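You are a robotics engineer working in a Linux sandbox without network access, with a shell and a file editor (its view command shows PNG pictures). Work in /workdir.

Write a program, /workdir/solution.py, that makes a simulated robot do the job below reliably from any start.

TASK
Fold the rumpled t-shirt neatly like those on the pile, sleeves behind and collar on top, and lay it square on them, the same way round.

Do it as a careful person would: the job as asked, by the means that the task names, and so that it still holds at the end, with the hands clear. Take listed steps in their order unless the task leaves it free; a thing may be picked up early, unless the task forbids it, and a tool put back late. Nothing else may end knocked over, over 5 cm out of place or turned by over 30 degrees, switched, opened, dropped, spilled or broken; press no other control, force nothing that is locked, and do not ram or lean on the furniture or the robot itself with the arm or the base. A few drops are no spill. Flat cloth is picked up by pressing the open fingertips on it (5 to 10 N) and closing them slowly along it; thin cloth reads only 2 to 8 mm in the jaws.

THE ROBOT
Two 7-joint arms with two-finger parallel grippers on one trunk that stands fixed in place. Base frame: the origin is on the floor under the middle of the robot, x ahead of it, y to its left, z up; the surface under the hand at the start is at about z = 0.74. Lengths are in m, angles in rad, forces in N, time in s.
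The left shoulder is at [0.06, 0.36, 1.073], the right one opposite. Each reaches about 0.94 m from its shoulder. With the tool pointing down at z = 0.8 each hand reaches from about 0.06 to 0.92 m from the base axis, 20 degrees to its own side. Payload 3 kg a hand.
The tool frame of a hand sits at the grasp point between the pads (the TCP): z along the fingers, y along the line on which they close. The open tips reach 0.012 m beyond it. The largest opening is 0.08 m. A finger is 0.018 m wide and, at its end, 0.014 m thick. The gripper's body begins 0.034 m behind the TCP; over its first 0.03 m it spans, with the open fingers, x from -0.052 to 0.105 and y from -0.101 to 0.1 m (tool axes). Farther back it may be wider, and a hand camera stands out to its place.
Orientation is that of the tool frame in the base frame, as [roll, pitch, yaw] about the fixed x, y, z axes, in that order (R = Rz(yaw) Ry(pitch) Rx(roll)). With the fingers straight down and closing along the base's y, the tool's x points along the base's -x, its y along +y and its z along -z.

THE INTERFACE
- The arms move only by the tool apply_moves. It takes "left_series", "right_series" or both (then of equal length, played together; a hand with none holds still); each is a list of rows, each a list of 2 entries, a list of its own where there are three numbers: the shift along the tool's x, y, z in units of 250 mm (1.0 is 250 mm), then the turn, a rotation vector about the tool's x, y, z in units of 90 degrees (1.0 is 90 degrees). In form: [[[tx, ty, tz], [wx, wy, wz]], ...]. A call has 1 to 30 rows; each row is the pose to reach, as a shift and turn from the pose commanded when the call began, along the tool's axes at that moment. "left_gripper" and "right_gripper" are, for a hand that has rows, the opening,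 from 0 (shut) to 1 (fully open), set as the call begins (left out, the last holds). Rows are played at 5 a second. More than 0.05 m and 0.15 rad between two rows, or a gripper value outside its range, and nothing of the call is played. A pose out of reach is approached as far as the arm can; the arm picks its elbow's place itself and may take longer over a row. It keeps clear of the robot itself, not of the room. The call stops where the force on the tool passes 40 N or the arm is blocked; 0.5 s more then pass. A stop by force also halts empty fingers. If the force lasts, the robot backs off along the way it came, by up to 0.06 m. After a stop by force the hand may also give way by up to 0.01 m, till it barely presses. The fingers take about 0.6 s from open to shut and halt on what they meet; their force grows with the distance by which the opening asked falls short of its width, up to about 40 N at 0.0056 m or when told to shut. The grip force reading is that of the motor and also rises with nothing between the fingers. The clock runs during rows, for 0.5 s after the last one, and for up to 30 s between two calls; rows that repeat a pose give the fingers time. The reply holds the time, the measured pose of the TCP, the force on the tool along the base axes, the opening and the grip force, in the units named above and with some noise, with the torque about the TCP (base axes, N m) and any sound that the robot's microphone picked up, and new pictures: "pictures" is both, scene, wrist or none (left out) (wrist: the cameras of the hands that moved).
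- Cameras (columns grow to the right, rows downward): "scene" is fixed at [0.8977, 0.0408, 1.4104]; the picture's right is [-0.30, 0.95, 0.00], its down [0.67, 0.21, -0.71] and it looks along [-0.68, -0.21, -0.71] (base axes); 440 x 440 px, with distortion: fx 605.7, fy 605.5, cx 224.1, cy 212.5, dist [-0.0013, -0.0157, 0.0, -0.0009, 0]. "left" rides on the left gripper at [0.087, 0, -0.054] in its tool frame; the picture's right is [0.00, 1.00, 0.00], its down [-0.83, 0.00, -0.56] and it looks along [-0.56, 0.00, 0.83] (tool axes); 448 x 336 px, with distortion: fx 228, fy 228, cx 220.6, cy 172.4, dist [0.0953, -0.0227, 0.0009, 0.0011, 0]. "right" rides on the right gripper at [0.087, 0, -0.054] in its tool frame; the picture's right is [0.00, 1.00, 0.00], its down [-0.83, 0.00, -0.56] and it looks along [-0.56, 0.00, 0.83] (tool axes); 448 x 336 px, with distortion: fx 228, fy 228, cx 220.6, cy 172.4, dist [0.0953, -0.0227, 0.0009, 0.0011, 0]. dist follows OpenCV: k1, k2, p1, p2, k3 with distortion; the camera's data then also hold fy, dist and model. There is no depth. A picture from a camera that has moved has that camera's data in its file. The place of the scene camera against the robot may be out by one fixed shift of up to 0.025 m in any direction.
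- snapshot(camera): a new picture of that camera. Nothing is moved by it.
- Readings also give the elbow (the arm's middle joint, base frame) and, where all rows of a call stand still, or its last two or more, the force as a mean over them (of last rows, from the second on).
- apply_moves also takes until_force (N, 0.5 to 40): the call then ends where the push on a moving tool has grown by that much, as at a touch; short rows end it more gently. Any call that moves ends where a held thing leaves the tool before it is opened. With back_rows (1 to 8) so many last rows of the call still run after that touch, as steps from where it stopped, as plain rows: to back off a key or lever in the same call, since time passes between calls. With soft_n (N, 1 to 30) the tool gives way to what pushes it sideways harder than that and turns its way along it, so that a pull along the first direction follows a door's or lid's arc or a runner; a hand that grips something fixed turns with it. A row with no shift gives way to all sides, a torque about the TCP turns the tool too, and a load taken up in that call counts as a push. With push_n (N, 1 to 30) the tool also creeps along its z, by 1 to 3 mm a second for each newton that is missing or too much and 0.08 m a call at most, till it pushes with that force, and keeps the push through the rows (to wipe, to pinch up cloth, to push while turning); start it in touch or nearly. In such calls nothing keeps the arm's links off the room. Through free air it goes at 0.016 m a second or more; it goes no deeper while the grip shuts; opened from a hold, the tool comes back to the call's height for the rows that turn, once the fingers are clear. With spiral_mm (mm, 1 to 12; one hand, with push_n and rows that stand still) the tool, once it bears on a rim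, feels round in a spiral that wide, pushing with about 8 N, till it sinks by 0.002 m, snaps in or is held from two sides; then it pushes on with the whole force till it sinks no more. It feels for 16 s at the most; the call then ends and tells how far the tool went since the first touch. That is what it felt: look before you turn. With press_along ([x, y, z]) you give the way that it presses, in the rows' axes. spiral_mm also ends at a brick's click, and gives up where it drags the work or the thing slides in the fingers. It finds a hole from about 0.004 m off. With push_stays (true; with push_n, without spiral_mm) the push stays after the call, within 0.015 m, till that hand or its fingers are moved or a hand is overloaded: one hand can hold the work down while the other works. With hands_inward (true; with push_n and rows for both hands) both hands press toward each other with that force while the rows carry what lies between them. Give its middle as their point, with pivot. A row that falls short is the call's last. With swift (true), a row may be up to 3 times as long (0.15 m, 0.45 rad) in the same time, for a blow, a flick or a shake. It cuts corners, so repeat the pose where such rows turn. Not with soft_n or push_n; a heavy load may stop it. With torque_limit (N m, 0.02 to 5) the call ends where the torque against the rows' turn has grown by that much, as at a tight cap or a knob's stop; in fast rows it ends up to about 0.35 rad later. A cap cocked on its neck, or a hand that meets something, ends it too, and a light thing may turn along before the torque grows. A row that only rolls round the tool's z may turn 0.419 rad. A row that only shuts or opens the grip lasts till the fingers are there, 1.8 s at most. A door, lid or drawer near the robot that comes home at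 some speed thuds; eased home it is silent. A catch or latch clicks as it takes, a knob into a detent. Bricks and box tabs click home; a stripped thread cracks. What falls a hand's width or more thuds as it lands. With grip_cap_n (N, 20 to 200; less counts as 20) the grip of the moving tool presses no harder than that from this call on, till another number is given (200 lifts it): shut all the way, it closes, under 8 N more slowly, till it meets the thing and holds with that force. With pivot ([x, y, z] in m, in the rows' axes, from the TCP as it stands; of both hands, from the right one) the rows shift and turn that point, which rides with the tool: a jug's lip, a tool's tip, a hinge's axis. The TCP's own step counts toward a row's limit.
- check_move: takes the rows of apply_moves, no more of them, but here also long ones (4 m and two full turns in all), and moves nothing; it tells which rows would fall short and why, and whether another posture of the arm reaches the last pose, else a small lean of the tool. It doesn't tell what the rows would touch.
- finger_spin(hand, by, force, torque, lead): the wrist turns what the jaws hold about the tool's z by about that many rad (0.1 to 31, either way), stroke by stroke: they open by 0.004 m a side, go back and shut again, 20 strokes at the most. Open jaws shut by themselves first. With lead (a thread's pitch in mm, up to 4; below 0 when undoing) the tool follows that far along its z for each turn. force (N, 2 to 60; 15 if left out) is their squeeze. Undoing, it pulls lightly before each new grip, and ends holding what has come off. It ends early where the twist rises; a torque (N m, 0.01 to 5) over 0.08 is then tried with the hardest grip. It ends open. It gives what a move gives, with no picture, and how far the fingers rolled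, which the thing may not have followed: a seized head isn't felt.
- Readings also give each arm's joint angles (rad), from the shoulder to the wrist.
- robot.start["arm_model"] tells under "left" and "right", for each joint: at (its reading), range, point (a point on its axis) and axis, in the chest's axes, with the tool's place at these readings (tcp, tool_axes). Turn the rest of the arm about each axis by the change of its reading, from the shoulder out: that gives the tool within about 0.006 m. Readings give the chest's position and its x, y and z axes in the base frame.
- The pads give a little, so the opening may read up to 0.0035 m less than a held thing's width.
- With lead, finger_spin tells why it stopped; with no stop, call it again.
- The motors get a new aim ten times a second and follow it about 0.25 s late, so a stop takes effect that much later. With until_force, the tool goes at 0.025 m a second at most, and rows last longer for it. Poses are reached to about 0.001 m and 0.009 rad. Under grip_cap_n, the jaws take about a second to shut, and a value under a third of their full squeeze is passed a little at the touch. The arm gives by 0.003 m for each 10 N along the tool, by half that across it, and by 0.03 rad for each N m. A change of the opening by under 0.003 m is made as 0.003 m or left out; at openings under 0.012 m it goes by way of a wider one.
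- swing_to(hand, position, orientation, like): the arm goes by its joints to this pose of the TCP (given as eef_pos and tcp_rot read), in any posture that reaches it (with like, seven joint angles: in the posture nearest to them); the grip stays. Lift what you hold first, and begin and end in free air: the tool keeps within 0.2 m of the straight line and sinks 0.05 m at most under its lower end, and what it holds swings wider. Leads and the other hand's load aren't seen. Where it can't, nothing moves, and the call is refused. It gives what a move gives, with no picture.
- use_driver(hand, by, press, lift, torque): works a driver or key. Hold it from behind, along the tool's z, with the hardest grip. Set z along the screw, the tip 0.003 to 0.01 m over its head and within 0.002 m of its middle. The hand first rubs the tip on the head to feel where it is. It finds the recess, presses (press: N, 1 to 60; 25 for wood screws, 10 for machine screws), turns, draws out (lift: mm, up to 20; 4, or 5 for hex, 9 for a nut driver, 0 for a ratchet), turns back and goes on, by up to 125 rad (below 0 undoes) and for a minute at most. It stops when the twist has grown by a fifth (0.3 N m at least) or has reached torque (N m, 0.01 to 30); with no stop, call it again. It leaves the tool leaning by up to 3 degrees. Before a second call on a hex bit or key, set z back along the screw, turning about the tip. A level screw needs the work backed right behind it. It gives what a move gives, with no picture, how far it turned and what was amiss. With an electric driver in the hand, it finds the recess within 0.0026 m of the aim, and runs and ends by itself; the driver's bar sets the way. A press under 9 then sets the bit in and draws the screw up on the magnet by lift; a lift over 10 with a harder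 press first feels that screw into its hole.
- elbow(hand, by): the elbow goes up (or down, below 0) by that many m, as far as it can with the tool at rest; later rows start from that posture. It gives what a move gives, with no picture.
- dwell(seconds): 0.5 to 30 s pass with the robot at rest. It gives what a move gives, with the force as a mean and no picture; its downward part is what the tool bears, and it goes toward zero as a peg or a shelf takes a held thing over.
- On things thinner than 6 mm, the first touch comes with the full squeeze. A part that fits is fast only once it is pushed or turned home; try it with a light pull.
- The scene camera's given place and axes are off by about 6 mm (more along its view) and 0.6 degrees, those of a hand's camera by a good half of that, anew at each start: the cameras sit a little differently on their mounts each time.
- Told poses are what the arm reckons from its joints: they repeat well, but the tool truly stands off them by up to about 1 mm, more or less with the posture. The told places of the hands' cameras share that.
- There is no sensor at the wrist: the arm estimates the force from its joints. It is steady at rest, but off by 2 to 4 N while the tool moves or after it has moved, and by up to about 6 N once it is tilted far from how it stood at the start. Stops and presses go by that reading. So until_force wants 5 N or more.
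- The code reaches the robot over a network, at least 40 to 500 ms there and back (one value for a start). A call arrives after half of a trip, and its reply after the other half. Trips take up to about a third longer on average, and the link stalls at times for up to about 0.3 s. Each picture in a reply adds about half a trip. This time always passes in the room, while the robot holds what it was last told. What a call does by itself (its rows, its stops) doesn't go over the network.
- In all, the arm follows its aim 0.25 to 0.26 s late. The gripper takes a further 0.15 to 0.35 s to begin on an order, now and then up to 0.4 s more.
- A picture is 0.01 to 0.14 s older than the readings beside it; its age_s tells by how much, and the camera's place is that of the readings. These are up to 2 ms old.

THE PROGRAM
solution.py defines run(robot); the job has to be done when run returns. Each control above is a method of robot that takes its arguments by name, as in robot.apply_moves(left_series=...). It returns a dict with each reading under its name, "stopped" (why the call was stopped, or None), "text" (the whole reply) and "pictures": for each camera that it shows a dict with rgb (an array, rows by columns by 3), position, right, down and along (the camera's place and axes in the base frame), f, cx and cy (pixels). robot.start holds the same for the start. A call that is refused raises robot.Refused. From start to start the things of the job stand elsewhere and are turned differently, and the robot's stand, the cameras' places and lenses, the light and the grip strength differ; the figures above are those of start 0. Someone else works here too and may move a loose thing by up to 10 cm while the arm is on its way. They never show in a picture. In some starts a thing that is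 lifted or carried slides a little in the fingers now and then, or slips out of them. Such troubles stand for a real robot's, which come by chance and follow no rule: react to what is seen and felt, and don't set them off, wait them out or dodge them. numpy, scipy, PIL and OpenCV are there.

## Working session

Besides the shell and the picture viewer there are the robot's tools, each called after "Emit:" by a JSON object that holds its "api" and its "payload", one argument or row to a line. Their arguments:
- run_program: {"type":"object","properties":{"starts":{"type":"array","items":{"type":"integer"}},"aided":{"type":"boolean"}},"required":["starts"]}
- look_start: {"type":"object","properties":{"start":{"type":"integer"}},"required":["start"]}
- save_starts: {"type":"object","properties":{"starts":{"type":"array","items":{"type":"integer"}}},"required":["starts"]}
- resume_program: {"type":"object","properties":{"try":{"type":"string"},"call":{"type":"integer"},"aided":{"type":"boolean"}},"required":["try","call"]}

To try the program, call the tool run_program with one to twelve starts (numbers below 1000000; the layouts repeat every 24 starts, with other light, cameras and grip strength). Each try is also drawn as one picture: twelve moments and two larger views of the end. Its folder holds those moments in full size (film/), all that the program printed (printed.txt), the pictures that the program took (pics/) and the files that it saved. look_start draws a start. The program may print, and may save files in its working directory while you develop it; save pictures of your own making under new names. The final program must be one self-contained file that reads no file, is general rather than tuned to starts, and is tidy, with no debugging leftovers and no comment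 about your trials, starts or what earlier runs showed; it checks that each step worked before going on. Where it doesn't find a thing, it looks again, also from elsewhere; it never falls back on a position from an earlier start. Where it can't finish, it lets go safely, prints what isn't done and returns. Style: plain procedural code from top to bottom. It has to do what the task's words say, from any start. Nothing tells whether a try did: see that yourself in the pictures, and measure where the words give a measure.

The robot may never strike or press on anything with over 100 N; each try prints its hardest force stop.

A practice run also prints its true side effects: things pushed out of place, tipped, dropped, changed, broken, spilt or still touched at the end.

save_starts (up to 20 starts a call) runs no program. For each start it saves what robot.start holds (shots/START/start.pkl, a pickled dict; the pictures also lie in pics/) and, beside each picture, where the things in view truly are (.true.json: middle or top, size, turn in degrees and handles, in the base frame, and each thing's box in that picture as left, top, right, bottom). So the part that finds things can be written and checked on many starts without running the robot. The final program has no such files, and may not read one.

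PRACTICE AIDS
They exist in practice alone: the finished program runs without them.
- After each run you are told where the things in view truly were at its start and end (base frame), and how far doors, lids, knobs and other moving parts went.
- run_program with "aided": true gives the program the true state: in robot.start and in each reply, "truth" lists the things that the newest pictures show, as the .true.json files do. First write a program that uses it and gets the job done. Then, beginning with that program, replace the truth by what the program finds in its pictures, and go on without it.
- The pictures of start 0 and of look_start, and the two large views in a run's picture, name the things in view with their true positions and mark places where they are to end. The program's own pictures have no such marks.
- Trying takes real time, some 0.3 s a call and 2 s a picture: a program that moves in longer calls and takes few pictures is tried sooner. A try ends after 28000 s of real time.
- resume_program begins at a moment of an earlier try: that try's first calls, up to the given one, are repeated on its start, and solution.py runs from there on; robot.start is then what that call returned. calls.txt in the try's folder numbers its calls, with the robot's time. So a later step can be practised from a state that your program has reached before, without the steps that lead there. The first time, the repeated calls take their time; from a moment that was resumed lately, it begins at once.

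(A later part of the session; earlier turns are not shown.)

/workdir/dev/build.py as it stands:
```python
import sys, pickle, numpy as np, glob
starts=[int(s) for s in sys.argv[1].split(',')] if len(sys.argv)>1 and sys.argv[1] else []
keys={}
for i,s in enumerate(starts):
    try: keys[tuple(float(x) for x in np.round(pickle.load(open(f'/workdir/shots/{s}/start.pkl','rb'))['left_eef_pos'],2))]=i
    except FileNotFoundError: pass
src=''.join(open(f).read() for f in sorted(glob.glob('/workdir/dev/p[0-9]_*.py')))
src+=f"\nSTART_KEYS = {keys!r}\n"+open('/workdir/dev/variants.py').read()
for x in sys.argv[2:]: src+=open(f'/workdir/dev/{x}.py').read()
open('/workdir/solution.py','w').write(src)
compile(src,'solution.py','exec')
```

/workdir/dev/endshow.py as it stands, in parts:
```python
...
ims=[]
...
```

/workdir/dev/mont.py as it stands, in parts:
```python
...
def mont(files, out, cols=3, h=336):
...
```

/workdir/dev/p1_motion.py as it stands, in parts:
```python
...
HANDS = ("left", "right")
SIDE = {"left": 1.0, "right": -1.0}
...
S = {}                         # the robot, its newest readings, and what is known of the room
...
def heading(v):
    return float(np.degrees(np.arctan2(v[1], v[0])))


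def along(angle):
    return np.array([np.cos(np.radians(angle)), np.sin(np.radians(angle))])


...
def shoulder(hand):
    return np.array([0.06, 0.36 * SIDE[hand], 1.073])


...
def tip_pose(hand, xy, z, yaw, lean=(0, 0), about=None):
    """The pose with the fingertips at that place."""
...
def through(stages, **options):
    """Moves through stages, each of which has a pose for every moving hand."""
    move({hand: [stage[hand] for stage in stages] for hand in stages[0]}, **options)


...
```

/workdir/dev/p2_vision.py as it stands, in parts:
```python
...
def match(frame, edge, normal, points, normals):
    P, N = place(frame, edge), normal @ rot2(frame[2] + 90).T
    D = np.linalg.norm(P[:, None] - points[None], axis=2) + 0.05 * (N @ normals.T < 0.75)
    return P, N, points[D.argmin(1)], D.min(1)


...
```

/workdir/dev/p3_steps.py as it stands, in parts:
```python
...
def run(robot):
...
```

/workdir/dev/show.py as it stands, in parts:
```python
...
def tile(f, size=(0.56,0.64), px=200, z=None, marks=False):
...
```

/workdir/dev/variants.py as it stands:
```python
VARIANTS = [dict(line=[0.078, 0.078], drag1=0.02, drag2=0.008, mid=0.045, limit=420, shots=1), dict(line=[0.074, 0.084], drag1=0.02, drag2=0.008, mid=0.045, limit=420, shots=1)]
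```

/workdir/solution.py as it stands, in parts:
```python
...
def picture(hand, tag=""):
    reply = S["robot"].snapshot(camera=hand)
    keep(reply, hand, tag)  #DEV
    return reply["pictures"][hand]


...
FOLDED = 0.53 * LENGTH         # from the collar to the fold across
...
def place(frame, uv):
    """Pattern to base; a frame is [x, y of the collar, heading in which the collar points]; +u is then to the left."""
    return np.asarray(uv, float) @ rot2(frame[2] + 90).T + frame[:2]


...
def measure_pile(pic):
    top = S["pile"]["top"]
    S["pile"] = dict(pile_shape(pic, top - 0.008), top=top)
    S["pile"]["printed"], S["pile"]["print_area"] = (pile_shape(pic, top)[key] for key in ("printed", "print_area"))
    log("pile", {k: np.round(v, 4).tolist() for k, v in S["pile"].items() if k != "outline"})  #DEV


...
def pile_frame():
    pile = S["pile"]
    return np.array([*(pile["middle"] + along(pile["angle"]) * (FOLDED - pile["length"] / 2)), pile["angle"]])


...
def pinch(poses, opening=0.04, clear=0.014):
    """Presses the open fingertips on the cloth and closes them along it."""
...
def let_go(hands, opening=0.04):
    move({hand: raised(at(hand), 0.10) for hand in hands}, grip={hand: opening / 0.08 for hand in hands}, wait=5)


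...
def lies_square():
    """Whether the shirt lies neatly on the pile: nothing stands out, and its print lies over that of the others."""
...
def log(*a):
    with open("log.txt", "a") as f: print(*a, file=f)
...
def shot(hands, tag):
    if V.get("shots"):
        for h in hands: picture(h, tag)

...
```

View /workdir/tmp/m.png

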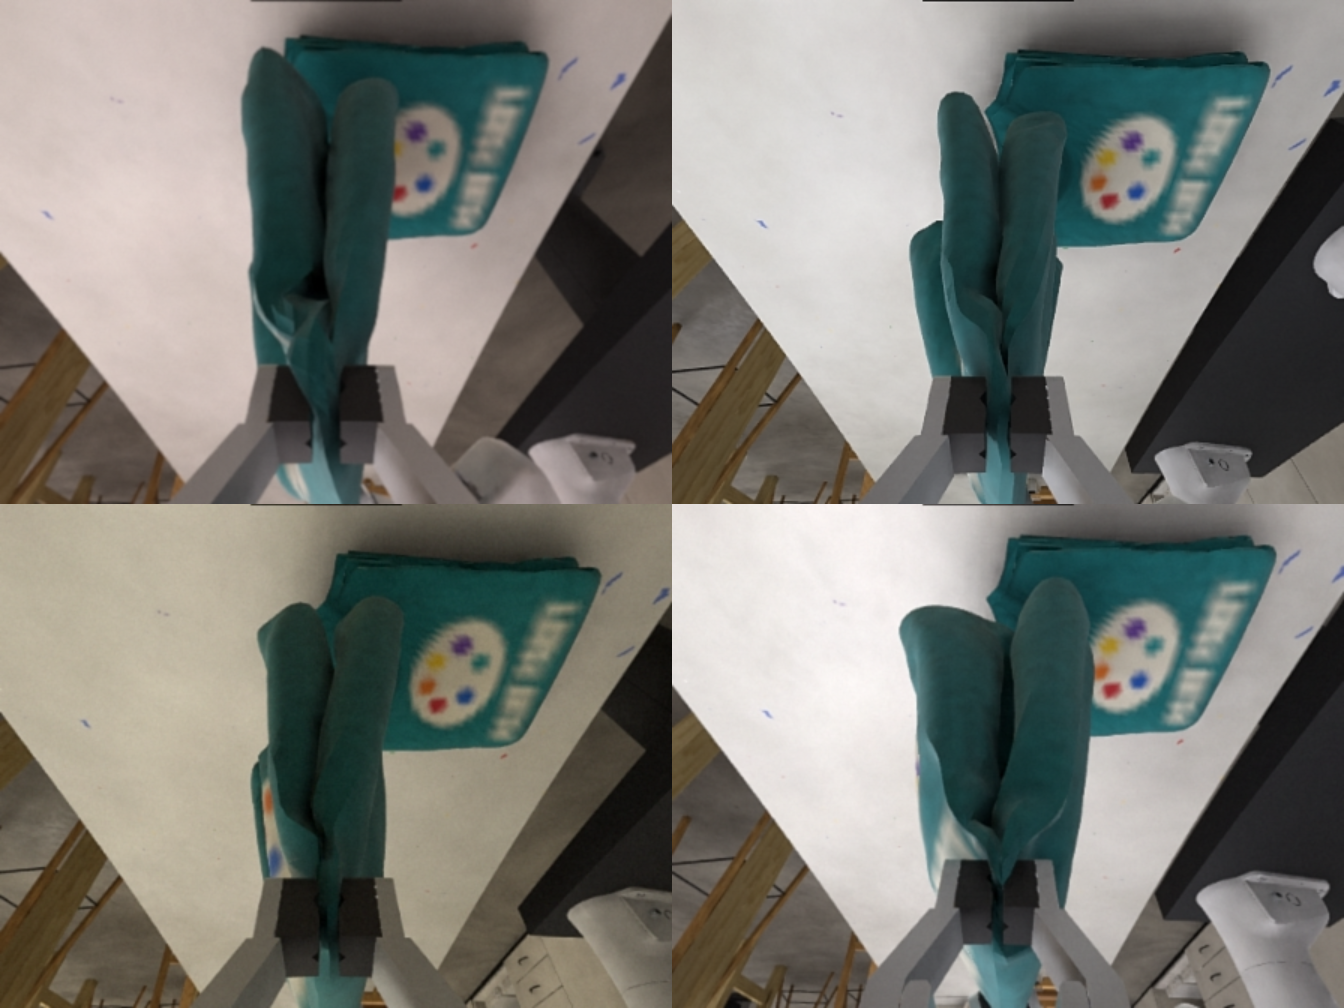

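```bash
cd /workdir; python3 - <<'EOF'
import pickle,numpy as np
exec(''.join(open(f'/workdir/dev/{f}').read() for f in ('p1_motion.py',)))
d=pickle.load(open('runs/021_start6/13_pile_r.pkl','rb'))['S']
print(d.keys(), d['pile'].keys(), d['table'], d['pile']['top'])
EOF
grep "^pile" runs/021_start6/log.txt
cat > dev/x_fin.py <<'EOF'

def lay_on_pile2(frame, edges):
    fold = FOLDED - 0.004 + E.get("dfold", 0)
    span, hands = E["span"], E.get("hands", HANDS)

    def pair(frame, v, z, lean):
        leans = {"left": lean, "right": E["lean"] * along(frame[2])}
        return {hand: tip_pose(hand, place(frame, [SIDE[hand] * span / 2, v]), z, frame[2] - 90 * SIDE[hand], leans[hand]) for hand in hands}

    apart = -E["lean"] * along(frame[2])
    pinch(pair(frame, fold, S["table"], apart), E["opening"], 0.016)
    through([pair(frame, fold - on, S["table"] + up, apart) for on, up in ((0, 0.015), (0.10, 0.135), (0.16, 0.245), (0.12, 0.325))], step=0.025)
    pile, top = pile_frame(), S["pile"]["top"]
    outward, level = 34 * along(heading(pile[:2] - shoulder("left")[:2]) - 90), -26 * along(pile[2])
    first = 0.012
    last = FOLDED - 0.012
    through([pair(pile, first + 0.004, top + 0.25, outward)], step=0.025, hold=3)
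    shot(["right"], "hang")
    path = ((first, 0.205, outward), ((first + last) / 2, 0.107, outward), (last - 0.017, 0.036, level), (last, 0.018, level))
    through([pair(pile, v, top + up, lean) for v, up, lean in path], step=0.025)
    let_go(hands, 0.036)


def job():
    S.update(table=0.7413, near=0.318, aside=0.149, bench=np.array([0.78, 0.268, 16]), pile=dict(middle=np.array([0.537, -0.192]), top=TOP))
    measure_pile(picture("right", "pile"))
    log("exp", E)
    lay_on_pile2(np.array([0.774, 0.26, 19.773]), None)
    return lies_square()
TOP = 0.8005
EOF
cat > dev/exp.sh <<'EOF'
cd /workdir; python3 dev/build.py "" $1; echo "E = dict($2)" >> solution.py; python3 -c "compile(open('solution.py').read(),'s','exec')"
EOF
bash dev/exp.sh x_fin 'span=0.07, lean=24, opening=0.05'
```

```text
dict_keys(['table', 'aside', 'aim', 't0', 'n', 'calls', 'near', 'pile', 'bench', 'shirt']) dict_keys(['middle', 'angle', 'width', 'length', 'printed', 'print_area', 'outline', 'top']) 0.7413 0.7985
pile {'middle': [0.5354, -0.194], 'angle': 1.1692, 'width': 0.1818, 'length': 0.2193, 'printed': [0.4972, -0.1919], 'print_area': 0.0122, 'top': 0.7985}
pile {'middle': [0.5354, -0.1941], 'angle': 1.1692, 'width': 0.1815, 'length': 0.2194, 'printed': [0.4971, -0.192], 'print_area': 0.0122, 'top': 0.7985}
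```

Emit:
{"api": "resume_program", "payload": {
  "try": "021_start6",
  "call": 107,
  "aided": true
}}

```text
start 6: the program ran to its end; ended at 361 s after 16 calls; force stops 0; side effects: none; picture: runs/022_start6/film.png
truly, at the start (base frame, m): teal t-shirt middle [0.577, 0.275, 0.77], its own corners (two of the hem, then the upper outer ends) [[0.548, 0.298, 0.741], [0.577, 0.349, 0.742], [0.546, 0.32, 0.763], [0.609, 0.264, 0.741]], the middle of its top edge [0.63, 0.324, 0.743], 21% lying open; folded teal t-shirt middle [0.537, -0.192, 0.792], turned -90.0 degrees; folded teal t-shirt middle [0.55, -0.193, 0.771], turned -89.0 degrees; folded teal t-shirt middle [0.541, -0.19, 0.75], turned -91.0 degrees
truly, at the end (base frame, m): teal t-shirt middle [0.524, -0.192, 0.817], its own corners (two of the hem, then the upper outer ends) [[0.585, -0.127, 0.812], [0.634, -0.259, 0.808], [0.544, -0.19, 0.829], [0.583, -0.212, 0.82]], the middle of its top edge [0.627, -0.199, 0.804], 27% lying open; folded teal t-shirt middle [0.537, -0.192, 0.792], turned -90.0 degrees
The shirt lies folded on the pile.
```

```bash
cd /workdir; bash dev/exp.sh x_fin 'span=0.0, lean=0, opening=0.05, hands=("right",)'
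```

```text
(no output)
```

Emit:
{"api": "resume_program", "payload": {
  "try": "021_start6",
  "call": 107,
  "aided": true
}}

```text
start 6: the program ran to its end; ended at 353 s after 15 calls; force stops 0; side effects: none; picture: runs/023_start6/film.png
truly, at the start (base frame, m): teal t-shirt middle [0.577, 0.275, 0.77], its own corners (two of the hem, then the upper outer ends) [[0.548, 0.298, 0.741], [0.577, 0.349, 0.742], [0.546, 0.32, 0.763], [0.609, 0.264, 0.741]], the middle of its top edge [0.63, 0.324, 0.743], 21% lying open; folded teal t-shirt middle [0.537, -0.192, 0.792], turned -90.0 degrees; folded teal t-shirt middle [0.55, -0.193, 0.771], turned -89.0 degrees; folded teal t-shirt middle [0.541, -0.19, 0.75], turned -91.0 degrees
truly, at the end (base frame, m): teal t-shirt middle [0.537, -0.197, 0.823], its own corners (two of the hem, then the upper outer ends) [[0.589, -0.144, 0.808], [0.574, -0.232, 0.804], [0.615, -0.181, 0.806], [0.596, -0.208, 0.833]], the middle of its top edge [0.623, -0.198, 0.804], 24% lying open
The shirt lies folded on the pile.
```

```bash
cd /workdir; cat > dev/expshow.py <<'EOF'
import sys,glob,pickle,re,subprocess,cv2,numpy as np
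runs=sys.argv[1].split(',')
subprocess.run(['python3','/workdir/dev/endshow.py',sys.argv[1],str(len(runs)),'330','v'])
top=cv2.imread('/workdir/tmp/m.png'); ims=[]
for r in runs:
    for d in glob.glob(f'/workdir/runs/{r}_*'):
        print(r,[l.strip()[:200] for l in open(d+'/log.txt') if re.match('exp|end uv|TROUB|FATAL|Trace',l) or 'SHORT' in l])
        f=sorted(glob.glob(d+'/*hang*.pkl'))
        ims.append(cv2.resize(pickle.load(open(f[-1],'rb'))['pic']['rgb'][:,:,::-1],(317,238)) if f else np.zeros((238,317,3),np.uint8))
row=np.hstack(ims); w=max(row.shape[1],top.shape[1]); P=lambda a:np.pad(a,((0,0),(0,w-a.shape[1]),(0,0)))
cv2.imwrite('/workdir/tmp/m.png',np.vstack([P(top),P(row)]))
EOF
python3 dev/expshow.py 022,023
```

```text
022_start6/02_hang_r [(-74, -25, 860), (82, -36, 861), (92, 51, 863), (-70, 62, 856)]
022_start6/03_end_r [(-80, 224, 815), (-84, 27, 823), (85, 24, 828), (76, 234, 820)]
    []
023_start6/02_hang_r [(-38, 89, 818), (-96, -35, 860), (73, -43, 854), (69, 51, 1022)]
023_start6/03_end_r [(-113, 38, 811), (78, 19, 811), (70, 211, 804), (-58, 205, 827)]
    []
022 ["exp {'span': 0.07, 'lean': 24, 'opening': 0.05}", '#6 press<pinch t=327.6/59 | l [0.551, 0.22, 0.76] [-70, -22, -8] F[-1.9, -0.4, 0.8] w=0.05 g=0.0 j[-0.4, 0.6, 0.6, 2.4, 0.4, 0.0, -1.6] SHORT stopped in row 1 (right hand): the arm was blocked; the co', 'end uv [-0.099  0.014] [0.099 0.232] print off [-0.014 -0.006] 0.95']
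023 ["exp {'span': 0.0, 'lean': 0, 'opening': 0.05, 'hands': ('right',)}", 'end uv [-0.11   0.016] [0.093 0.223] print off [-0.008 -0.018] 0.92']
```

View /workdir/tmp/m.png

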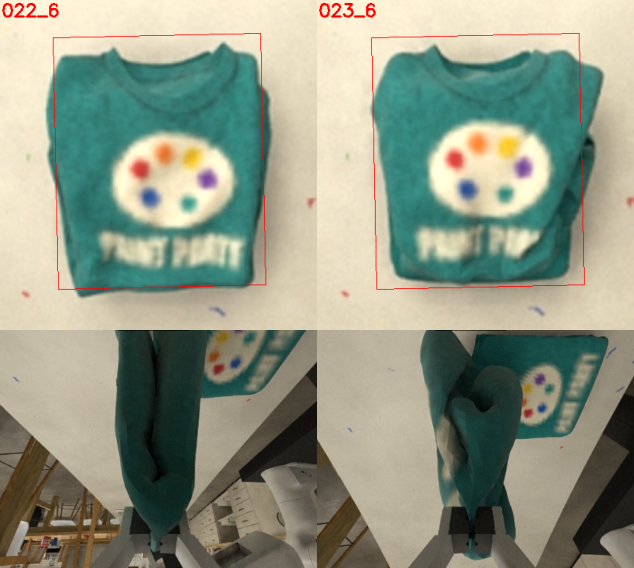

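```bash
cd /workdir; cut -c1-330 runs/022_start6/log.txt; cut -c1-60 runs/023_start6/log.txt | tail -12
```

```text
variant {'line': [0.074, 0.084], 'drag1': 0.02, 'drag2': 0.008, 'mid': 0.045, 'limit': 420, 'shots': 1}
#1 pic 01_pile_r
pile {'middle': [0.5355, -0.1941], 'angle': 1.1692, 'width': 0.1813, 'length': 0.2192, 'printed': [0.4971, -0.192], 'print_area': 0.0121, 'top': 0.8005}
exp {'span': 0.07, 'lean': 24, 'opening': 0.05}
#2 swing_all<pinch t=318.8/6 | r [0.576, 0.146, 0.952] [110, 23, 8] F[0.4, -0.6, -1.8] w=0.0795 g=0.1 j[0.4, 0.6, 0.4, 1.6, 0.2, 0.8, -1.4]
#3 swing_all<pinch t=321.2/9 | l [0.549, 0.221, 0.952] [-70, -23, -8] F[-0.3, 1.6, -0.3] w=0.08 g=0.0 j[0.2, 0.0, 0.0, 2.5, 0.7, 0.5, -1.6]
#4 through<pinch t=324.2/17 | r [0.575, 0.147, 0.768] [110, 22, 8] F[0.4, -0.5, 0.0] w=0.0495 g=0.1 j[0.4, 1.0, 0.4, 1.5, 0.2, 0.6, -1.5] | l [0.548, 0.222, 0.768] [-70, -23, -8] F[0.5, 1.6, -1.7] w=0.05 g=0.0 j[-0.4, 0.6, 0.7, 2.4, 0.5, 0.0, -1.6]
#5 press<pinch t=326.2/45 | r [0.576, 0.15, 0.758] [110, 23, 8] F[-0.5, 1.9, 13.5] w=0.0495 g=0.0 j[0.4, 1.0, 0.4, 1.5, 0.2, 0.6, -1.5] | l [0.551, 0.22, 0.76] [-70, -22, -8] F[-2.2, 0.9, 1.9] w=0.05 g=0.2 j[-0.4, 0.6, 0.6, 2.4, 0.5, 0.0, -1.6]
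#6 press<pinch t=327.6/59 | l [0.551, 0.22, 0.76] [-70, -22, -8] F[-1.9, -0.4, 0.8] w=0.05 g=0.0 j[-0.4, 0.6, 0.6, 2.4, 0.4, 0.0, -1.6] SHORT stopped in row 1 (right hand): the arm was blocked; the commanded pose is now the measured one want {'left': [0.551, 0.22, 0.759, -70.178, -22.411, -8.284]} :: [[-0.431, 0.644, 0.649, 2.40
#7 pinch<lay_on_pile2 t=333.6/158 | r [0.578, 0.15, 0.759] [109, 23, 8] F[0.2, 1.8, 8.3] w=0.006 g=9.6 j[0.4, 1.0, 0.4, 1.5, 0.2, 0.6, -1.5] | l [0.553, 0.22, 0.759] [-70, -22, -9] F[-1.3, 1.5, 7.0] w=0.0065 g=14.9 j[-0.4, 0.7, 0.6, 2.4, 0.4, 0.0, -1.6]
#8 through<lay_on_pile2 t=338.0/228 | l [0.663, 0.26, 1.073] [-71, -23, -8] F[0.1, 0.9, -1.6] w=0.0065 g=14.6 j[-0.5, 0.1, 0.6, 2.0, 0.4, 0.9, -1.4] | r [0.685, 0.188, 1.073] [110, 30, 0] F[0.0, -1.9, -0.9] w=0.005 g=23.9 j[0.4, 0.9, 0.4, 0.9, 0.1, 1.1, -1.3]
#9 through<lay_on_pile2 t=343.0/282 | l [0.631, -0.154, 1.057] [-89, -23, -25] F[-0.6, 1.3, -2.5] w=0.0063 g=13.9 j[0.3, 0.5, 0.4, 1.7, -0.4, 0.4, -0.6] | r [0.64, -0.229, 1.057] [92, 24, 1] F[0.7, 0.3, -1.9] w=0.005 g=24.0 j[-0.2, 0.1, 0.3, 2.0, 0.4, 1.0, -1.7]
#10 pic 02_hang_r
#11 through<lay_on_pile2 t=347.2/328 | l [0.435, -0.157, 0.829] [-89, -26, 0] F[1.7, -0.1, 2.2] w=0.0063 g=13.1 j[0.2, 0.7, 0.6, 2.1, -0.4, 0.1, -0.5] | r [0.44, -0.235, 0.828] [92, 24, 1] F[3.2, 0.0, 2.9] w=0.0053 g=23.8 j[-0.1, 0.1, 0.4, 2.7, 1.0, 0.4, -2.3]
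#12 let_go<lay_on_pile2 t=351.3/373 | l [0.433, -0.157, 0.928] [-89, -26, 0] F[0.2, 0.4, -2.9] w=0.0362 g=0.0 j[0.0, 0.5, 0.9, 2.1, -0.3, 0.3, -0.5] | r [0.438, -0.234, 0.927] [92, 24, 1] F[0.5, -1.0, -2.0] w=0.036 g=0.0 j[-0.1, -0.2, 0.4, 2.7, 0.8, 0.7, -2.0]
#13 travel<view_pile t=356.8/381 | l [0.362, 0.57, 1.137] [-45, -1, 0] F[-0.1, -0.8, 0.2] w=0.0795 g=0.1 j[-2.5, 1.1, 2.3, 2.4, -0.7, 1.6, -0.7] | r [0.552, -0.192, 1.098] [0, 0, 30] F[-0.1, -0.6, -1.6] w=0.08 g=0.1 j[-0.2, 0.3, 0.5, 1.7, 0.0, 1.7, 0.3]
#14 pic 03_end_r
end uv [-0.099  0.014] [0.099 0.232] print off [-0.014 -0.006] 0.95
#15 _run_code t=358.7/384 | l [0.362, 0.569, 1.137] [-45, 0, 0] F[-0.3, -0.7, 0.1] w=0.0795 g=0.0 j[-2.5, 1.1, 2.3, 2.4, -0.7, 1.6, -0.7]
#16 _run_code t=361.1/388 | r [0.363, -0.419, 1.138] [45, 0, 0] F[-0.2, -0.1, 0.0] w=0.08 g=0.0 j[-0.3, -0.8, 0.1, 2.6, 0.1, 1.3, -1.0]
#5 press<pinch t=324.5/41 | r [0.562, 0.185, 0.756] [110, 0,
#6 pinch<lay_on_pile2 t=327.8/66 | r [0.563, 0.185, 0.756] [
#7 through<lay_on_pile2 t=332.2/100 | r [0.672, 0.221, 1.072
#8 through<lay_on_pile2 t=337.1/135 | r [0.64, -0.191, 1.059
#9 pic 02_hang_r
#10 through<lay_on_pile2 t=341.4/173 | r [0.438, -0.196, 0.8
#11 let_go<lay_on_pile2 t=344.3/198 | r [0.439, -0.197, 0.92
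#12 travel<view_pile t=348.3/203 | l [0.361, 0.57, 1.141] [-
#13 pic 03_end_r
end uv [-0.11   0.016] [0.093 0.223] print off [-0.008 -0.01
#14 _run_code t=350.2/205 | l [0.361, 0.57, 1.141] [-45, 0, 
#15 _run_code t=352.7/209 | r [0.363, -0.42, 1.139] [45, 0, 
```

```bash
cd /workdir; python3 - <<'EOF'
import sys; sys.argv=['x']
exec(open('/workdir/dev/show.py').read().split("if __name__")[0])
fs=['021_start18/09','021_start18/16','021_start18/10','021_start18/17','021_start1/08','021_start1/09','021_start6/10','021_start17/15']
mont([tile(glob.glob(f'/workdir/runs/{f}_*.pkl')[0],(0.56,0.56),400) for f in fs],'/workdir/tmp/m.png',4,400)
EOF
grep -E "span|^==" runs/021_start18/log.txt | tr '\n' ' '; echo; grep -E "span|^==" runs/021_start1/log.txt | tr '\n' ' '; awk '/== shoulders/{n++} n==1' runs/021_start18/log.txt | head -14 | sed 's/ j\[[^]]*\]//g' | cut -c1-220
```

```text
== untangle span 0.535 back 0.37 == turn span 0.468 back 0.37 == shoulders span 0.289 back 0.45 == hem span 0.249 back 0.38 == shoulders span 0.271 back 0.45 == turn span 0.446 back 0.37 == untangle span 0.487 back 0.37 == shoulders span 0.271 back 0.45 == hem span 0.237 back 0.38 == shoulders span 0.3 back 0.45 
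== untangle span 0.507 back 0.37 == shoulders span 0.294 back 0.45 == hem span 0.242 back 0.42 == fold == shoulders
#64 swing_all<pinch t=150.7/1138 | l [0.708, 0.109, 0.954] [-11, 0, 0] F[-0.9, -0.7, 0.4] w=0.0801 g=0.0
#65 swing_all<pinch t=153.0/1142 | r [0.526, -0.12, 0.953] [113, 0, 0] F[0.2, -1.7, -1.0] w=0.0801 g=0.1
#66 through<pinch t=155.3/1149 | l [0.708, 0.108, 0.768] [-11, 0, 0] F[-1.1, 0.0, -0.7] w=0.04 g=0.1 | r [0.527, -0.12, 0.767] [113, 0, 0] F[0.1, -1.3, -0.4] w=0.04 g=0.0
#67 press<pinch t=157.1/1158 | l [0.708, 0.108, 0.755] [-11, 0, 0] F[-2.2, -1.4, 4.4] w=0.0398 g=0.1 | r [0.528, -0.12, 0.755] [113, 0, 0] F[-0.9, -2.3, 8.1] w=0.0398 g=0.1
#68 press<pinch t=158.9/1170 | l [0.708, 0.107, 0.755] [-11, 0, 0] F[-1.0, 0.1, 7.9] w=0.04 g=0.1
#69 pinch<spread t=164.8/1214 | l [0.708, 0.107, 0.755] [-11, 0, 0] F[-1.7, -1.0, 6.0] w=0.0042 g=24.9 | r [0.528, -0.119, 0.755] [113, 0, -1] F[0.5, -1.1, 6.0] w=0.0039 g=4.3
#70 through<lay t=169.3/1288 | l [0.334, 0.136, 1.19] [44, 0, 0] F[-0.4, -2.2, 0.4] w=0.0039 g=25.5 | r [0.414, -0.143, 1.189] [168, 0, 0] F[-0.1, 0.7, -1.2] w=0.0034 g=3.2
#71 lay<spread t=170.9/1330 | l [0.334, 0.136, 1.191] [44, 0, 0] F[-0.4, -2.1, 0.4] w=0.0039 g=25.5 | r [0.414, -0.143, 1.189] [168, 0, 0] F[-0.1, 0.7, -1.2] w=0.0034 g=3.4 free
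span 0.289 back 0.45
#72 through<lay t=174.7/1374 | l [0.765, 0.259, 0.765] [44, 0, 0] F[-1.6, -1.4, 0.9] w=0.0039 g=25.0 | r [0.838, -0.021, 0.761] [168, 11, -24] F[0.7, 1.2, 0.0] w=0.0034 g=3.0
#73 let_go<lay t=177.7/1391 | l [0.765, 0.259, 0.865] [44, 0, 0] F[-1.5, -0.2, 1.4] w=0.04 g=0.1 | r [0.839, -0.021, 0.861] [168, 11, -24] F[2.4, 0.3, 0.3] w=0.0403 g=0.1
#74 travel<look t=182.1/1396 | r [0.361, -0.421, 1.139] [45, 0, 0] F[0.1, -2.1, -1.6] w=0.0801 g=0.1 | l [0.556, 0.072, 1.218] [0, 0, 20] F[-2.4, -0.4, -1.3] w=0.0801 g=0.1
#75 pic 09_laid_l
```

View /workdir/tmp/m.png

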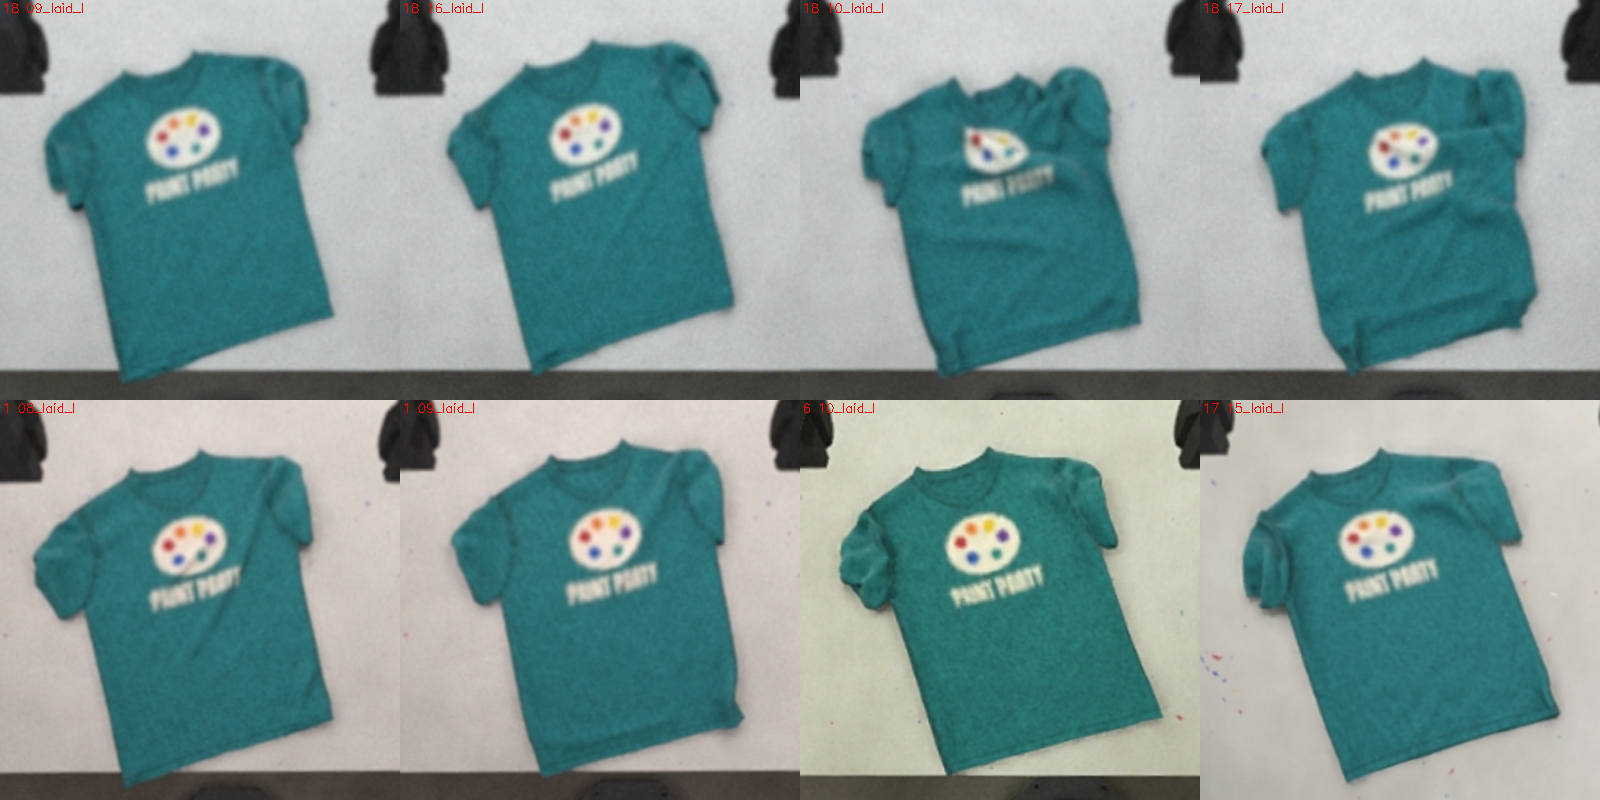

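```bash
cd /workdir; grep -H "pinch<lay_on_pile" runs/02*/log.txt | sed 's/ j\[[^]]*\]//g; s/runs.//; s/.log.txt//' | cut -c1-230; grep -H -A1 "pinch<lay_on_pile" runs/02*/log.txt | grep through | sed 's/ j\[[^]]*\]//g; s/runs.//; s/.log.txt//' | cut -c1-230; python3 - <<'EOF'
import pickle,glob,numpy as np
for f in sorted(glob.glob('/workdir/runs/02[1-3]_*/*_end_r.pkl')):
    for t in pickle.load(open(f,'rb'))['truth']:
        if 'shirt' in t['name']: print(f[14:28],{k:(np.round(v,3).tolist() if not isinstance(v,(str,dict)) else v) for k,v in t.items() if k not in ('box','corners','own_corners')})
EOF
```

```text
020_start11:#126 pinch<lay_on_pile t=347.9/3318 | r [0.567, 0.122, 0.953] [91, 8, 0] F[0.0, -0.8, 0.2] w=0.0798 g=0.0
020_start11:#131 pinch<lay_on_pile t=361.0/3419 | r [0.567, 0.125, 0.756] [91, 8, 0] F[-0.4, 0.2, 6.8] w=0.0032 g=35.2 | l [0.564, 0.23, 0.756] [-89, -12, 0] F[0.3, 0.0, 7.3] w=0.0032 g=35.6
021_start1:#106 pinch<lay_on_pile t=285.8/1954 | r [0.618, -0.014, 0.757] [100, 8, 1] F[-2.3, 0.0, 7.2] w=0.0073 g=16.0 | l [0.598, 0.102, 0.758] [-81, -11, -2] F[-1.1, 2.4, 6.4] w=0.0087 g=9.8
021_start17:#165 pinch<lay_on_pile t=444.8/2901 | l [0.536, 0.116, 0.758] [-67, -10, -4] F[-0.5, 0.7, 6.8] w=0.007 g=3.5 | r [0.584, 0.004, 0.757] [113, 8, 3] F[-0.4, 0.2, 6.2] w=0.0067 g=6.3
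021_start6:#112 pinch<lay_on_pile t=330.5/2033 | r [0.585, 0.125, 0.757] [109, 8, 3] F[0.3, -0.6, 7.3] w=0.0053 g=17.3 | l [0.541, 0.243, 0.757] [-70, -10, -3] F[-2.4, 1.0, 8.9] w=0.0065 g=18.5
022_start6:#7 pinch<lay_on_pile2 t=333.6/158 | r [0.578, 0.15, 0.759] [109, 23, 8] F[0.2, 1.8, 8.3] w=0.006 g=9.6 | l [0.553, 0.22, 0.759] [-70, -22, -9] F[-1.3, 1.5, 7.0] w=0.0065 g=14.9
023_start6:#6 pinch<lay_on_pile2 t=327.8/66 | r [0.563, 0.185, 0.756] [110, 0, 0] F[1.6, 0.8, 6.2] w=0.0035 g=23.8
020_start11-#132 through<lay_on_pile t=365.6/3478 | l [0.686, 0.235, 1.074] [-89, -12, 0] F[0.5, 0.1, 0.4] w=0.0032 g=36.0 | r [0.684, 0.123, 1.074] [91, 11, -4] F[-0.1, 0.2, 0.1] w=0.0032 g=36.1
021_start1-#107 through<lay_on_pile t=290.1/2055 | l [0.715, 0.128, 1.071] [-81, -11, -2] F[0.5, 0.9, -1.6] w=0.0085 g=8.9 | r [0.738, 0.003, 1.072] [99, 9, 0] F[-1.8, -0.6, -0.2] w=0.0071 g=15.4
021_start17-#166 through<lay_on_pile t=449.4/2964 | l [0.644, 0.165, 1.076] [-67, -10, -4] F[0.3, -0.5, -1.2] w=0.0034 g=34.1 | r [0.695, 0.048, 1.076] [113, 7, 3] F[-0.5, -1.2, -0.3] w=0.0062 g=4.5
021_start6-#113 through<lay_on_pile t=335.2/2090 | l [0.654, 0.286, 1.074] [-70, -10, -3] F[-0.9, 1.1, -1.4] w=0.0063 g=18.6 | r [0.694, 0.163, 1.074] [110, 17, -9] F[0.4, -0.6, -1.5] w=0.005 g=16.9
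022_start6-#8 through<lay_on_pile2 t=338.0/228 | l [0.663, 0.26, 1.073] [-71, -23, -8] F[0.1, 0.9, -1.6] w=0.0065 g=14.6 | r [0.685, 0.188, 1.073] [110, 30, 0] F[0.0, -1.9, -0.9] w=0.005 g=23.9
023_start6-#7 through<lay_on_pile2 t=332.2/100 | r [0.672, 0.221, 1.072] [110, 16, -17] F[-0.6, 0.5, 0.0] w=0.0035 g=24.8
021_start1/14_ {'name': 'teal t-shirt', 'centre': [0.568, -0.445, 0.816], 'top_z': 0.836, 'lies_open': 0.29, 'neck': [0.672, -0.44, 0.804]}
021_start1/14_ {'name': 'folded teal t-shirt', 'centre': [0.587, -0.442, 0.792], 'size': [0.189, 0.229, 0.021], 'yaw': -90.0, 'tilt': 0, 'foot_top_z': [0.782, 0.802]}
021_start1/14_ {'name': 'folded teal t-shirt', 'centre': [0.6, -0.443, 0.771], 'size': [0.189, 0.229, 0.021], 'yaw': -89.0, 'tilt': 0, 'foot_top_z': [0.758, 0.783]}
021_start1/14_ {'name': 'folded teal t-shirt', 'centre': [0.591, -0.44, 0.75], 'size': [0.189, 0.229, 0.021], 'yaw': -91.0, 'tilt': 0, 'foot_top_z': [0.738, 0.762]}
021_start17/20 {'name': 'teal t-shirt', 'centre': [0.439, -0.482, 0.818], 'top_z': 0.845, 'lies_open': 0.3, 'neck': [0.538, -0.491, 0.804]}
021_start17/20 {'name': 'folded teal t-shirt', 'centre': [0.437, -0.492, 0.792], 'size': [0.189, 0.229, 0.021], 'yaw': -90.0, 'tilt': 0, 'foot_top_z': [0.782, 0.802]}
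021_start17/20 {'name': 'folded teal t-shirt', 'centre': [0.45, -0.493, 0.771], 'size': [0.189, 0.229, 0.021], 'yaw': -89.0, 'tilt': 0, 'foot_top_z': [0.758, 0.783]}
021_start17/20 {'name': 'folded teal t-shirt', 'centre': [0.441, -0.49, 0.75], 'size': [0.189, 0.229, 0.021], 'yaw': -91.0, 'tilt': 0, 'foot_top_z': [0.738, 0.762]}
021_start6/15_ {'name': 'teal t-shirt', 'centre': [0.529, -0.193, 0.817], 'top_z': 0.841, 'lies_open': 0.28, 'neck': [0.63, -0.187, 0.804]}
021_start6/15_ {'name': 'folded teal t-shirt', 'centre': [0.537, -0.192, 0.792], 'size': [0.189, 0.229, 0.021], 'yaw': -90.0, 'tilt': 0, 'foot_top_z': [0.782, 0.802]}
021_start6/15_ {'name': 'folded teal t-shirt', 'centre': [0.55, -0.193, 0.771], 'size': [0.189, 0.229, 0.021], 'yaw': -89.0, 'tilt': 0, 'foot_top_z': [0.758, 0.783]}
021_start6/15_ {'name': 'folded teal t-shirt', 'centre': [0.541, -0.19, 0.75], 'size': [0.189, 0.229, 0.021], 'yaw': -91.0, 'tilt': 0, 'foot_top_z': [0.738, 0.762]}
022_start6/03_ {'name': 'teal t-shirt', 'centre': [0.524, -0.192, 0.817], 'top_z': 0.842, 'lies_open': 0.27, 'neck': [0.627, -0.199, 0.804]}
022_start6/03_ {'name': 'folded teal t-shirt', 'centre': [0.537, -0.192, 0.792], 'size': [0.189, 0.229, 0.021], 'yaw': -90.0, 'tilt': 0, 'foot_top_z': [0.782, 0.802]}
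023_start6/03_ {'name': 'teal t-shirt', 'centre': [0.537, -0.197, 0.823], 'top_z': 0.854, 'lies_open': 0.24, 'neck': [0.623, -0.198, 0.804]}
023_start6/03_ {'name': 'folded teal t-shirt', 'centre': [0.537, -0.192, 0.792], 'size': [0.189, 0.229, 0.021], 'yaw': -90.0, 'tilt': 0, 'foot_top_z': [0.782, 0.802]}
023_start6/03_ {'name': 'folded teal t-shirt', 'centre': [0.55, -0.193, 0.771], 'size': [0.189, 0.229, 0.021], 'yaw': -89.0, 'tilt': 0, 'foot_top_z': [0.758, 0.783]}
023_start6/03_ {'name': 'folded teal t-shirt', 'centre': [0.541, -0.19, 0.75], 'size': [0.189, 0.229, 0.021], 'yaw': -91.0, 'tilt': 0, 'foot_top_z': [0.738, 0.762]}
```

```bash
cd /workdir; cat dev/x_pinch.py; cut -c1-150 runs/012_start3/log.txt | sed 's/ j\[[^]]*\]//g' | head -70
```

```text
def check(rows):
    call = {}
    for hand, path in rows.items():
        base = at(hand)
        call[hand + "_series"] = [[(axes(base).T @ (q - base)[:3] / 0.25).tolist(), (turn_between(base, q) / (np.pi / 2)).tolist()] for q in path]
    return S["robot"].check_move(**call)["text"]

def run(robot):
    S.update(robot=robot, now=robot.start, table=0.74)
    S["aim"] = {hand: measured(hand) for hand in HANDS}
    dev_begin(robot)
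    frame = np.array([0.828, -0.003, -0.55])
    try:
        spots = [(0.12, 0.39), (0.12, 0.31), (0.12, 0.23), (0.12, 0.15), (0.075, 0.35), (0.075, 0.27), (0.075, 0.19), (0.075, 0.11), (0.1, 0.33), (0.1, 0.21), (0.1, 0.27), (0.1, 0.13)]
        for k, (u, v) in enumerate(spots):
            mode = k % 3; opening = 0.04
            log("TEST", mode)
            poses = {h: pose(place(frame, [SIDE[h] * u, v]), 0.765, -90 * SIDE[h], (-5 * SIDE[h], 0)) for h in HANDS}
            move({h: [raised(q, 0.02), q] for h, q in poses.items()}, grip={h: opening / 0.08 for h in HANDS})
            play({h: [raised(at(h), -0.005)] * 4 for h in HANDS}, push_n=7)
            if mode == 0:
                play({h: [at(h)] * 2 for h in HANDS}, {h: 0.17 for h in HANDS}, push_n=7)
                play({h: [raised(at(h), -0.001)] * 2 for h in HANDS}, {h: 0 for h in HANDS})
            elif mode == 1:
                play({h: [raised(at(h), -0.002)] * 3 for h in HANDS}, {h: 0 for h in HANDS}, grip_cap_n=200)
            else:
                play({h: [raised(at(h), -0.002)] * 5 for h in HANDS}, {h: 0 for h in HANDS}, grip_cap_n=60)
            go({h: raised(at(h), 0.02) for h in HANDS})
            go({h: raised(at(h), 0.0) for h in HANDS}, grip={h: 0.5 for h in HANDS}, grip_cap_n=200)
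        move({h: raised(at(h), 0.2) for h in HANDS})
        for far in HANDS:
            near = OTHER[far]
            move({far: pose([0.70, 0.1 * SIDE[far]], 1.0, -170 * SIDE[far]), near: pose([0.38, 0.1 * SIDE[near]], 1.0, 0)})
            for xn in (0.35, 0.44):
                for z in (0.755, 0.91):
                    out = []
                    for y in (-0.18, -0.12, 0.12, 0.18, 0.24):
                        t = check({far: [reachable(far, pose([xn + 0.37, y], z, -180 * SIDE[far]), about=np.array([0, 1.0]))], near: [reachable(near, pose([xn, y], z, 0))]})
                        out.append("ok" if "every" in t else t.split("(row 1: ")[-1][:42])
                    log(far, xn, z, out)
            move({h: pose([0.5, 0.25 * SIDE[h]], 1.0, -90 * SIDE[h]) for h in HANDS})
    except Exception:
        import traceback; log(traceback.format_exc())
variant {'shots': 1}
TEST 0.4 0.024 7 None
#1  t=211.2/7 | l [0.43, 0.12, 0.762] [-90, -5, 0] F[-1.9, -0.6, -0.6] w=0.0241 g=0.0 | r [0.427, -0.121, 0.762] [90, 5, 0] F[1.1, 1.2, -0.9] w=0.0238
#2 _run_code<_run_module_as_main t=213.0/14 | l [0.431, 0.119, 0.755] [-90, -5, 0] F[-4.5, -0.2, 8.2] w=0.0241 g=0.7 | r [0.427, -0.12, 0.756] [90, 5,
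682, 0.157, -0.538]
right_elbow: [0.2749, -0.325, 1.3161]
left joints allow a turn about the tool's z of: [3.491, -4.014]
right joints allow a turn about the tool's z of: [4.014, -3.491]
chest position: [-0.0003, -0.0001, 1.0729]
chest axes: [[1.0, 0.0, 0.0002], [0.0, 1.0, 0.0], [-0.0002, 0.0, 1.0]]
#3 _run_code<_run_module_as_main t=215.6/27 | l [0.431, 0.119, 0.755] [-90, -4, 0] F[-3.7, -2.0, 7.8] w=0.001 g=42.3 | r [0.427, -0.12, 0.755] [90, 5,
691, 0.148, -0.527]
right_elbow: [0.274, -0.3229, 1.3161]
left joints allow a turn about the tool's z of: [3.491, -4.014]
right joints allow a turn about the tool's z of: [4.014, -3.491]
chest position: [-0.0003, -0.0001, 1.0729]
chest axes: [[1.0, 0.0, 0.0002], [0.0, 1.0, 0.0], [-0.0002, 0.0, 1.0]]
#4  t=217.0/35 | l [0.43, 0.119, 0.782] [-90, -5, 0] F[-2.1, -1.0, 0.1] w=0.001 g=42.7 | r [0.427, -0.121, 0.782] [90, 5, 0] F[0.6, 0.9, -0.5] w=0.001
#5 pic 01_pinch_l
#6 pic 02_pinch_r
#7  t=220.4/54 | l [0.43, 0.12, 0.782] [-90, -5, 0] F[-1.9, -0.8, 0.2] w=0.0241 g=0.0 | r [0.427, -0.121, 0.782] [90, 5, 0] F[0.4, 1.0, -0.4] w=0.0238
TEST 0.33 0.024 7 40
#8  t=222.8/61 | l [0.498, 0.12, 0.76] [-90, -5, 0] F[-0.6, -1.5, 0.9] w=0.0241 g=0.1 | r [0.495, -0.12, 0.759] [90, 5, 0] F[1.3, 0.2, -0.3] w=0.0238 
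#9 _run_code<_run_module_as_main t=224.6/72 | l [0.498, 0.12, 0.755] [-90, -5, 0] F[-2.3, -0.6, 5.1] w=0.0241 g=0.1 | r [0.496, -0.12, 0.755] [90, 5, 

#10 _run_code<_run_module_as_main t=227.1/93 | l [0.498, 0.12, 0.755] [-90, -5, 0] F[-2.8, -0.4, 7.8] w=0.0021 g=43.3 | r [0.496, -0.12, 0.755] [90, 5

#11  t=228.6/106 | l [0.498, 0.121, 0.782] [-90, -5, 0] F[-1.1, -0.1, -0.7] w=0.0021 g=43.1 | r [0.496, -0.119, 0.783] [90, 5, 0] F[1.2, 1.2, -0.9] w=
#12 pic 03_pinch_l
#13 pic 04_pinch_r
#14  t=232.2/138 | l [0.498, 0.121, 0.782] [-90, -5, 0] F[-1.2, 0.0, -0.6] w=0.0241 g=0.1 | r [0.496, -0.119, 0.783] [90, 5, 0] F[1.0, 1.2, -0.8] w=0.
TEST 0.26 0.016 7 40
#15  t=233.8/141 | l [0.569, 0.119, 0.76] [-90, -5, 0] F[-2.7, 0.1, -0.4] w=0.0161 g=0.1 | r [0.566, -0.12, 0.76] [90, 5, 0] F[-0.3, -1.5, -0.2] w=0.0
#16 _run_code<_run_module_as_main t=235.7/152 | l [0.569, 0.12, 0.754] [-90, -5, 0] F[-2.8, -0.4, 5.9] w=0.0161 g=0.4 | r [0.566, -0.12, 0.755] [90, 5

#17 _run_code<_run_module_as_main t=241.9/187 | l [0.569, 0.12, 0.754] [-90, -5, 0] F[-2.8, -0.3, 7.1] w=0.0 g=17.4 | r [0.566, -0.12, 0.755] [90, 5, 

#18  t=243.2/196 | l [0.569, 0.12, 0.78] [-90, -5, 0] F[-1.4, -1.3, -1.0] w=0.0 g=18.1 | r [0.566, -0.12, 0.781] [90, 5, 0] F[0.8, -0.6, -0.5] w=0.001
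#19 pic 05_pinch_l
#20 pic 06_pinch_r
#21  t=246.6/213 | l [0.569, 0.12, 0.78] [-90, -5, 0] F[-1.5, -0.9, -0.6] w=0.0241 g=0.1 | r [0.566, -0.12, 0.782] [90, 5, 0] F[0.9, -0.7, 0.4] w=0.02
TEST 0.19 0.024 10 40
#22  t=248.4/217 | l [0.639, 0.119, 0.758] [-90, -5, 0] F[-2.8, -1.6, 0.9] w=0.0241 g=0.0 | r [0.636, -0.122, 0.758] [90, 5, 0] F[2.0, -1.0, 1.0] w=0.
#23 _run_code<_run_module_as_main t=250.2/227 | l [0.639, 0.119, 0.754] [-90, -5, 0] F[-2.0, -0.8, 9.0] w=0.0241 g=0.1 | r [0.637, -0.122, 0.755] [90,

#24 _run_code<_run_module_as_main t=252.7/241 | l [0.639, 0.118, 0.754] [-90, -5, 0] F[-2.5, -2.0, 9.8] w=0.0018 g=43.1 | r [0.637, -0.121, 0.755] [90

#25  t=254.0/252 | l [0.638, 0.119, 0.779] [-90, -5, 0] F[-1.8, -0.6, 0.4] w=0.0018 g=42.6 | r [0.636, -0.121, 0.781] [90, 5, 0] F[0.8, -0.5, 0.9] w=0
#26 pic 07_pinch_l
#27 pic 08_pinch_r
#28  t=257.7/278 | l [0.638, 0.119, 0.779] [-90, -5, 0] F[-1.9, -0.3, 0.3] w=0.0238 g=0.1 | r [0.636, -0.121, 0.781] [90, 5, 0] F[0.8, -0.7, 0.6] w=0.
TEST 0.12 0.034 7 40
#29  t=259.5/284 | l [0.709, 0.118, 0.757] [-90, -5, 0] F[-2.2, -0.3, -0.7] w=0.0339 g=0.2 | r [0.706, -0.122, 0.757] [90, 5, 1] F[1.3, -0.3, 1.5] w=0
#30 _run_code<_run_module_as_main t=261.3/293 | l [0.708, 0.118, 0.754] [-90, -5, 0] F[-3.7, 1.2, 7.6] w=0.0339 g=0.3 | r [0.706, -0.121, 0.755] [90, 

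#31 _run_code<_run_module_as_main t=263.1/304 | l [0.708, 0.118, 0.754] [-90, -5, 0] F[-3.3, 0.8, 7.4] w=0.0032 g=42.4 | r [0.706, -0.121, 0.756] [90,

#32  t=264.4/311 | l [0.708, 0.118, 0.781] [-90, -5, 0] F[-2.6, -1.2, 0.7] w=0.0032 g=43.7 | r [0.706, -0.122, 0.783] [90, 5, 1] F[0.1, 0.6, 1.0] w=0.
#33 pic 09_pinch_l
#34 pic 10_pinch_r
#35  t=267.9/328 | l [0.708, 0.118, 0.781] [-90, -5, 0] F[-2.5, -1.3, 0.3] w=0.0241 g=0.0 | r [0.706, -0.121, 0.783] [90, 5, 1] F[0.2, 0.3, 0.8] w=0.0
TEST 0.365 0.034 7 200
#36  t=270.5/339 | l [0.463, 0.077, 0.76] [-90, -5, 0] F[-1.9, -1.4, -0.5] w=0.0343 g=0.0 | r [0.462, -0.075, 0.761] [90, 5, 1] F[1.6, -0.3, 0.3] w=0.
#37 _run_code<_run_module_as_main t=273.1/352 | l [0.464, 0.076, 0.754] [-90, -5, 0] F[-1.7, -0.7, 6.2] w=0.0343 g=0.1 | r [0.462, -0.074, 0.756] [90,

#38 _run_code<_run_module_as_main t=279.3/390 | l [0.464, 0.076, 0.755] [-90, -5, 0] F[-1.9, -1.6, 6.2] w=0.0032 g=43.3 | r [0.462, -0.074, 0.756] [90

#39  t=280.6/398 | l [0.463, 0.077, 0.781] [-90, -5, 1] F[-2.5, -1.7, 1.4] w=0.0032 g=43.2 | r [0.462, -0.075, 0.783] [90, 5, 0] F[-0.4, 0.9, -0.1] w=
#40 pic 11_pinch_l
#41 pic 12_pinch_r
```

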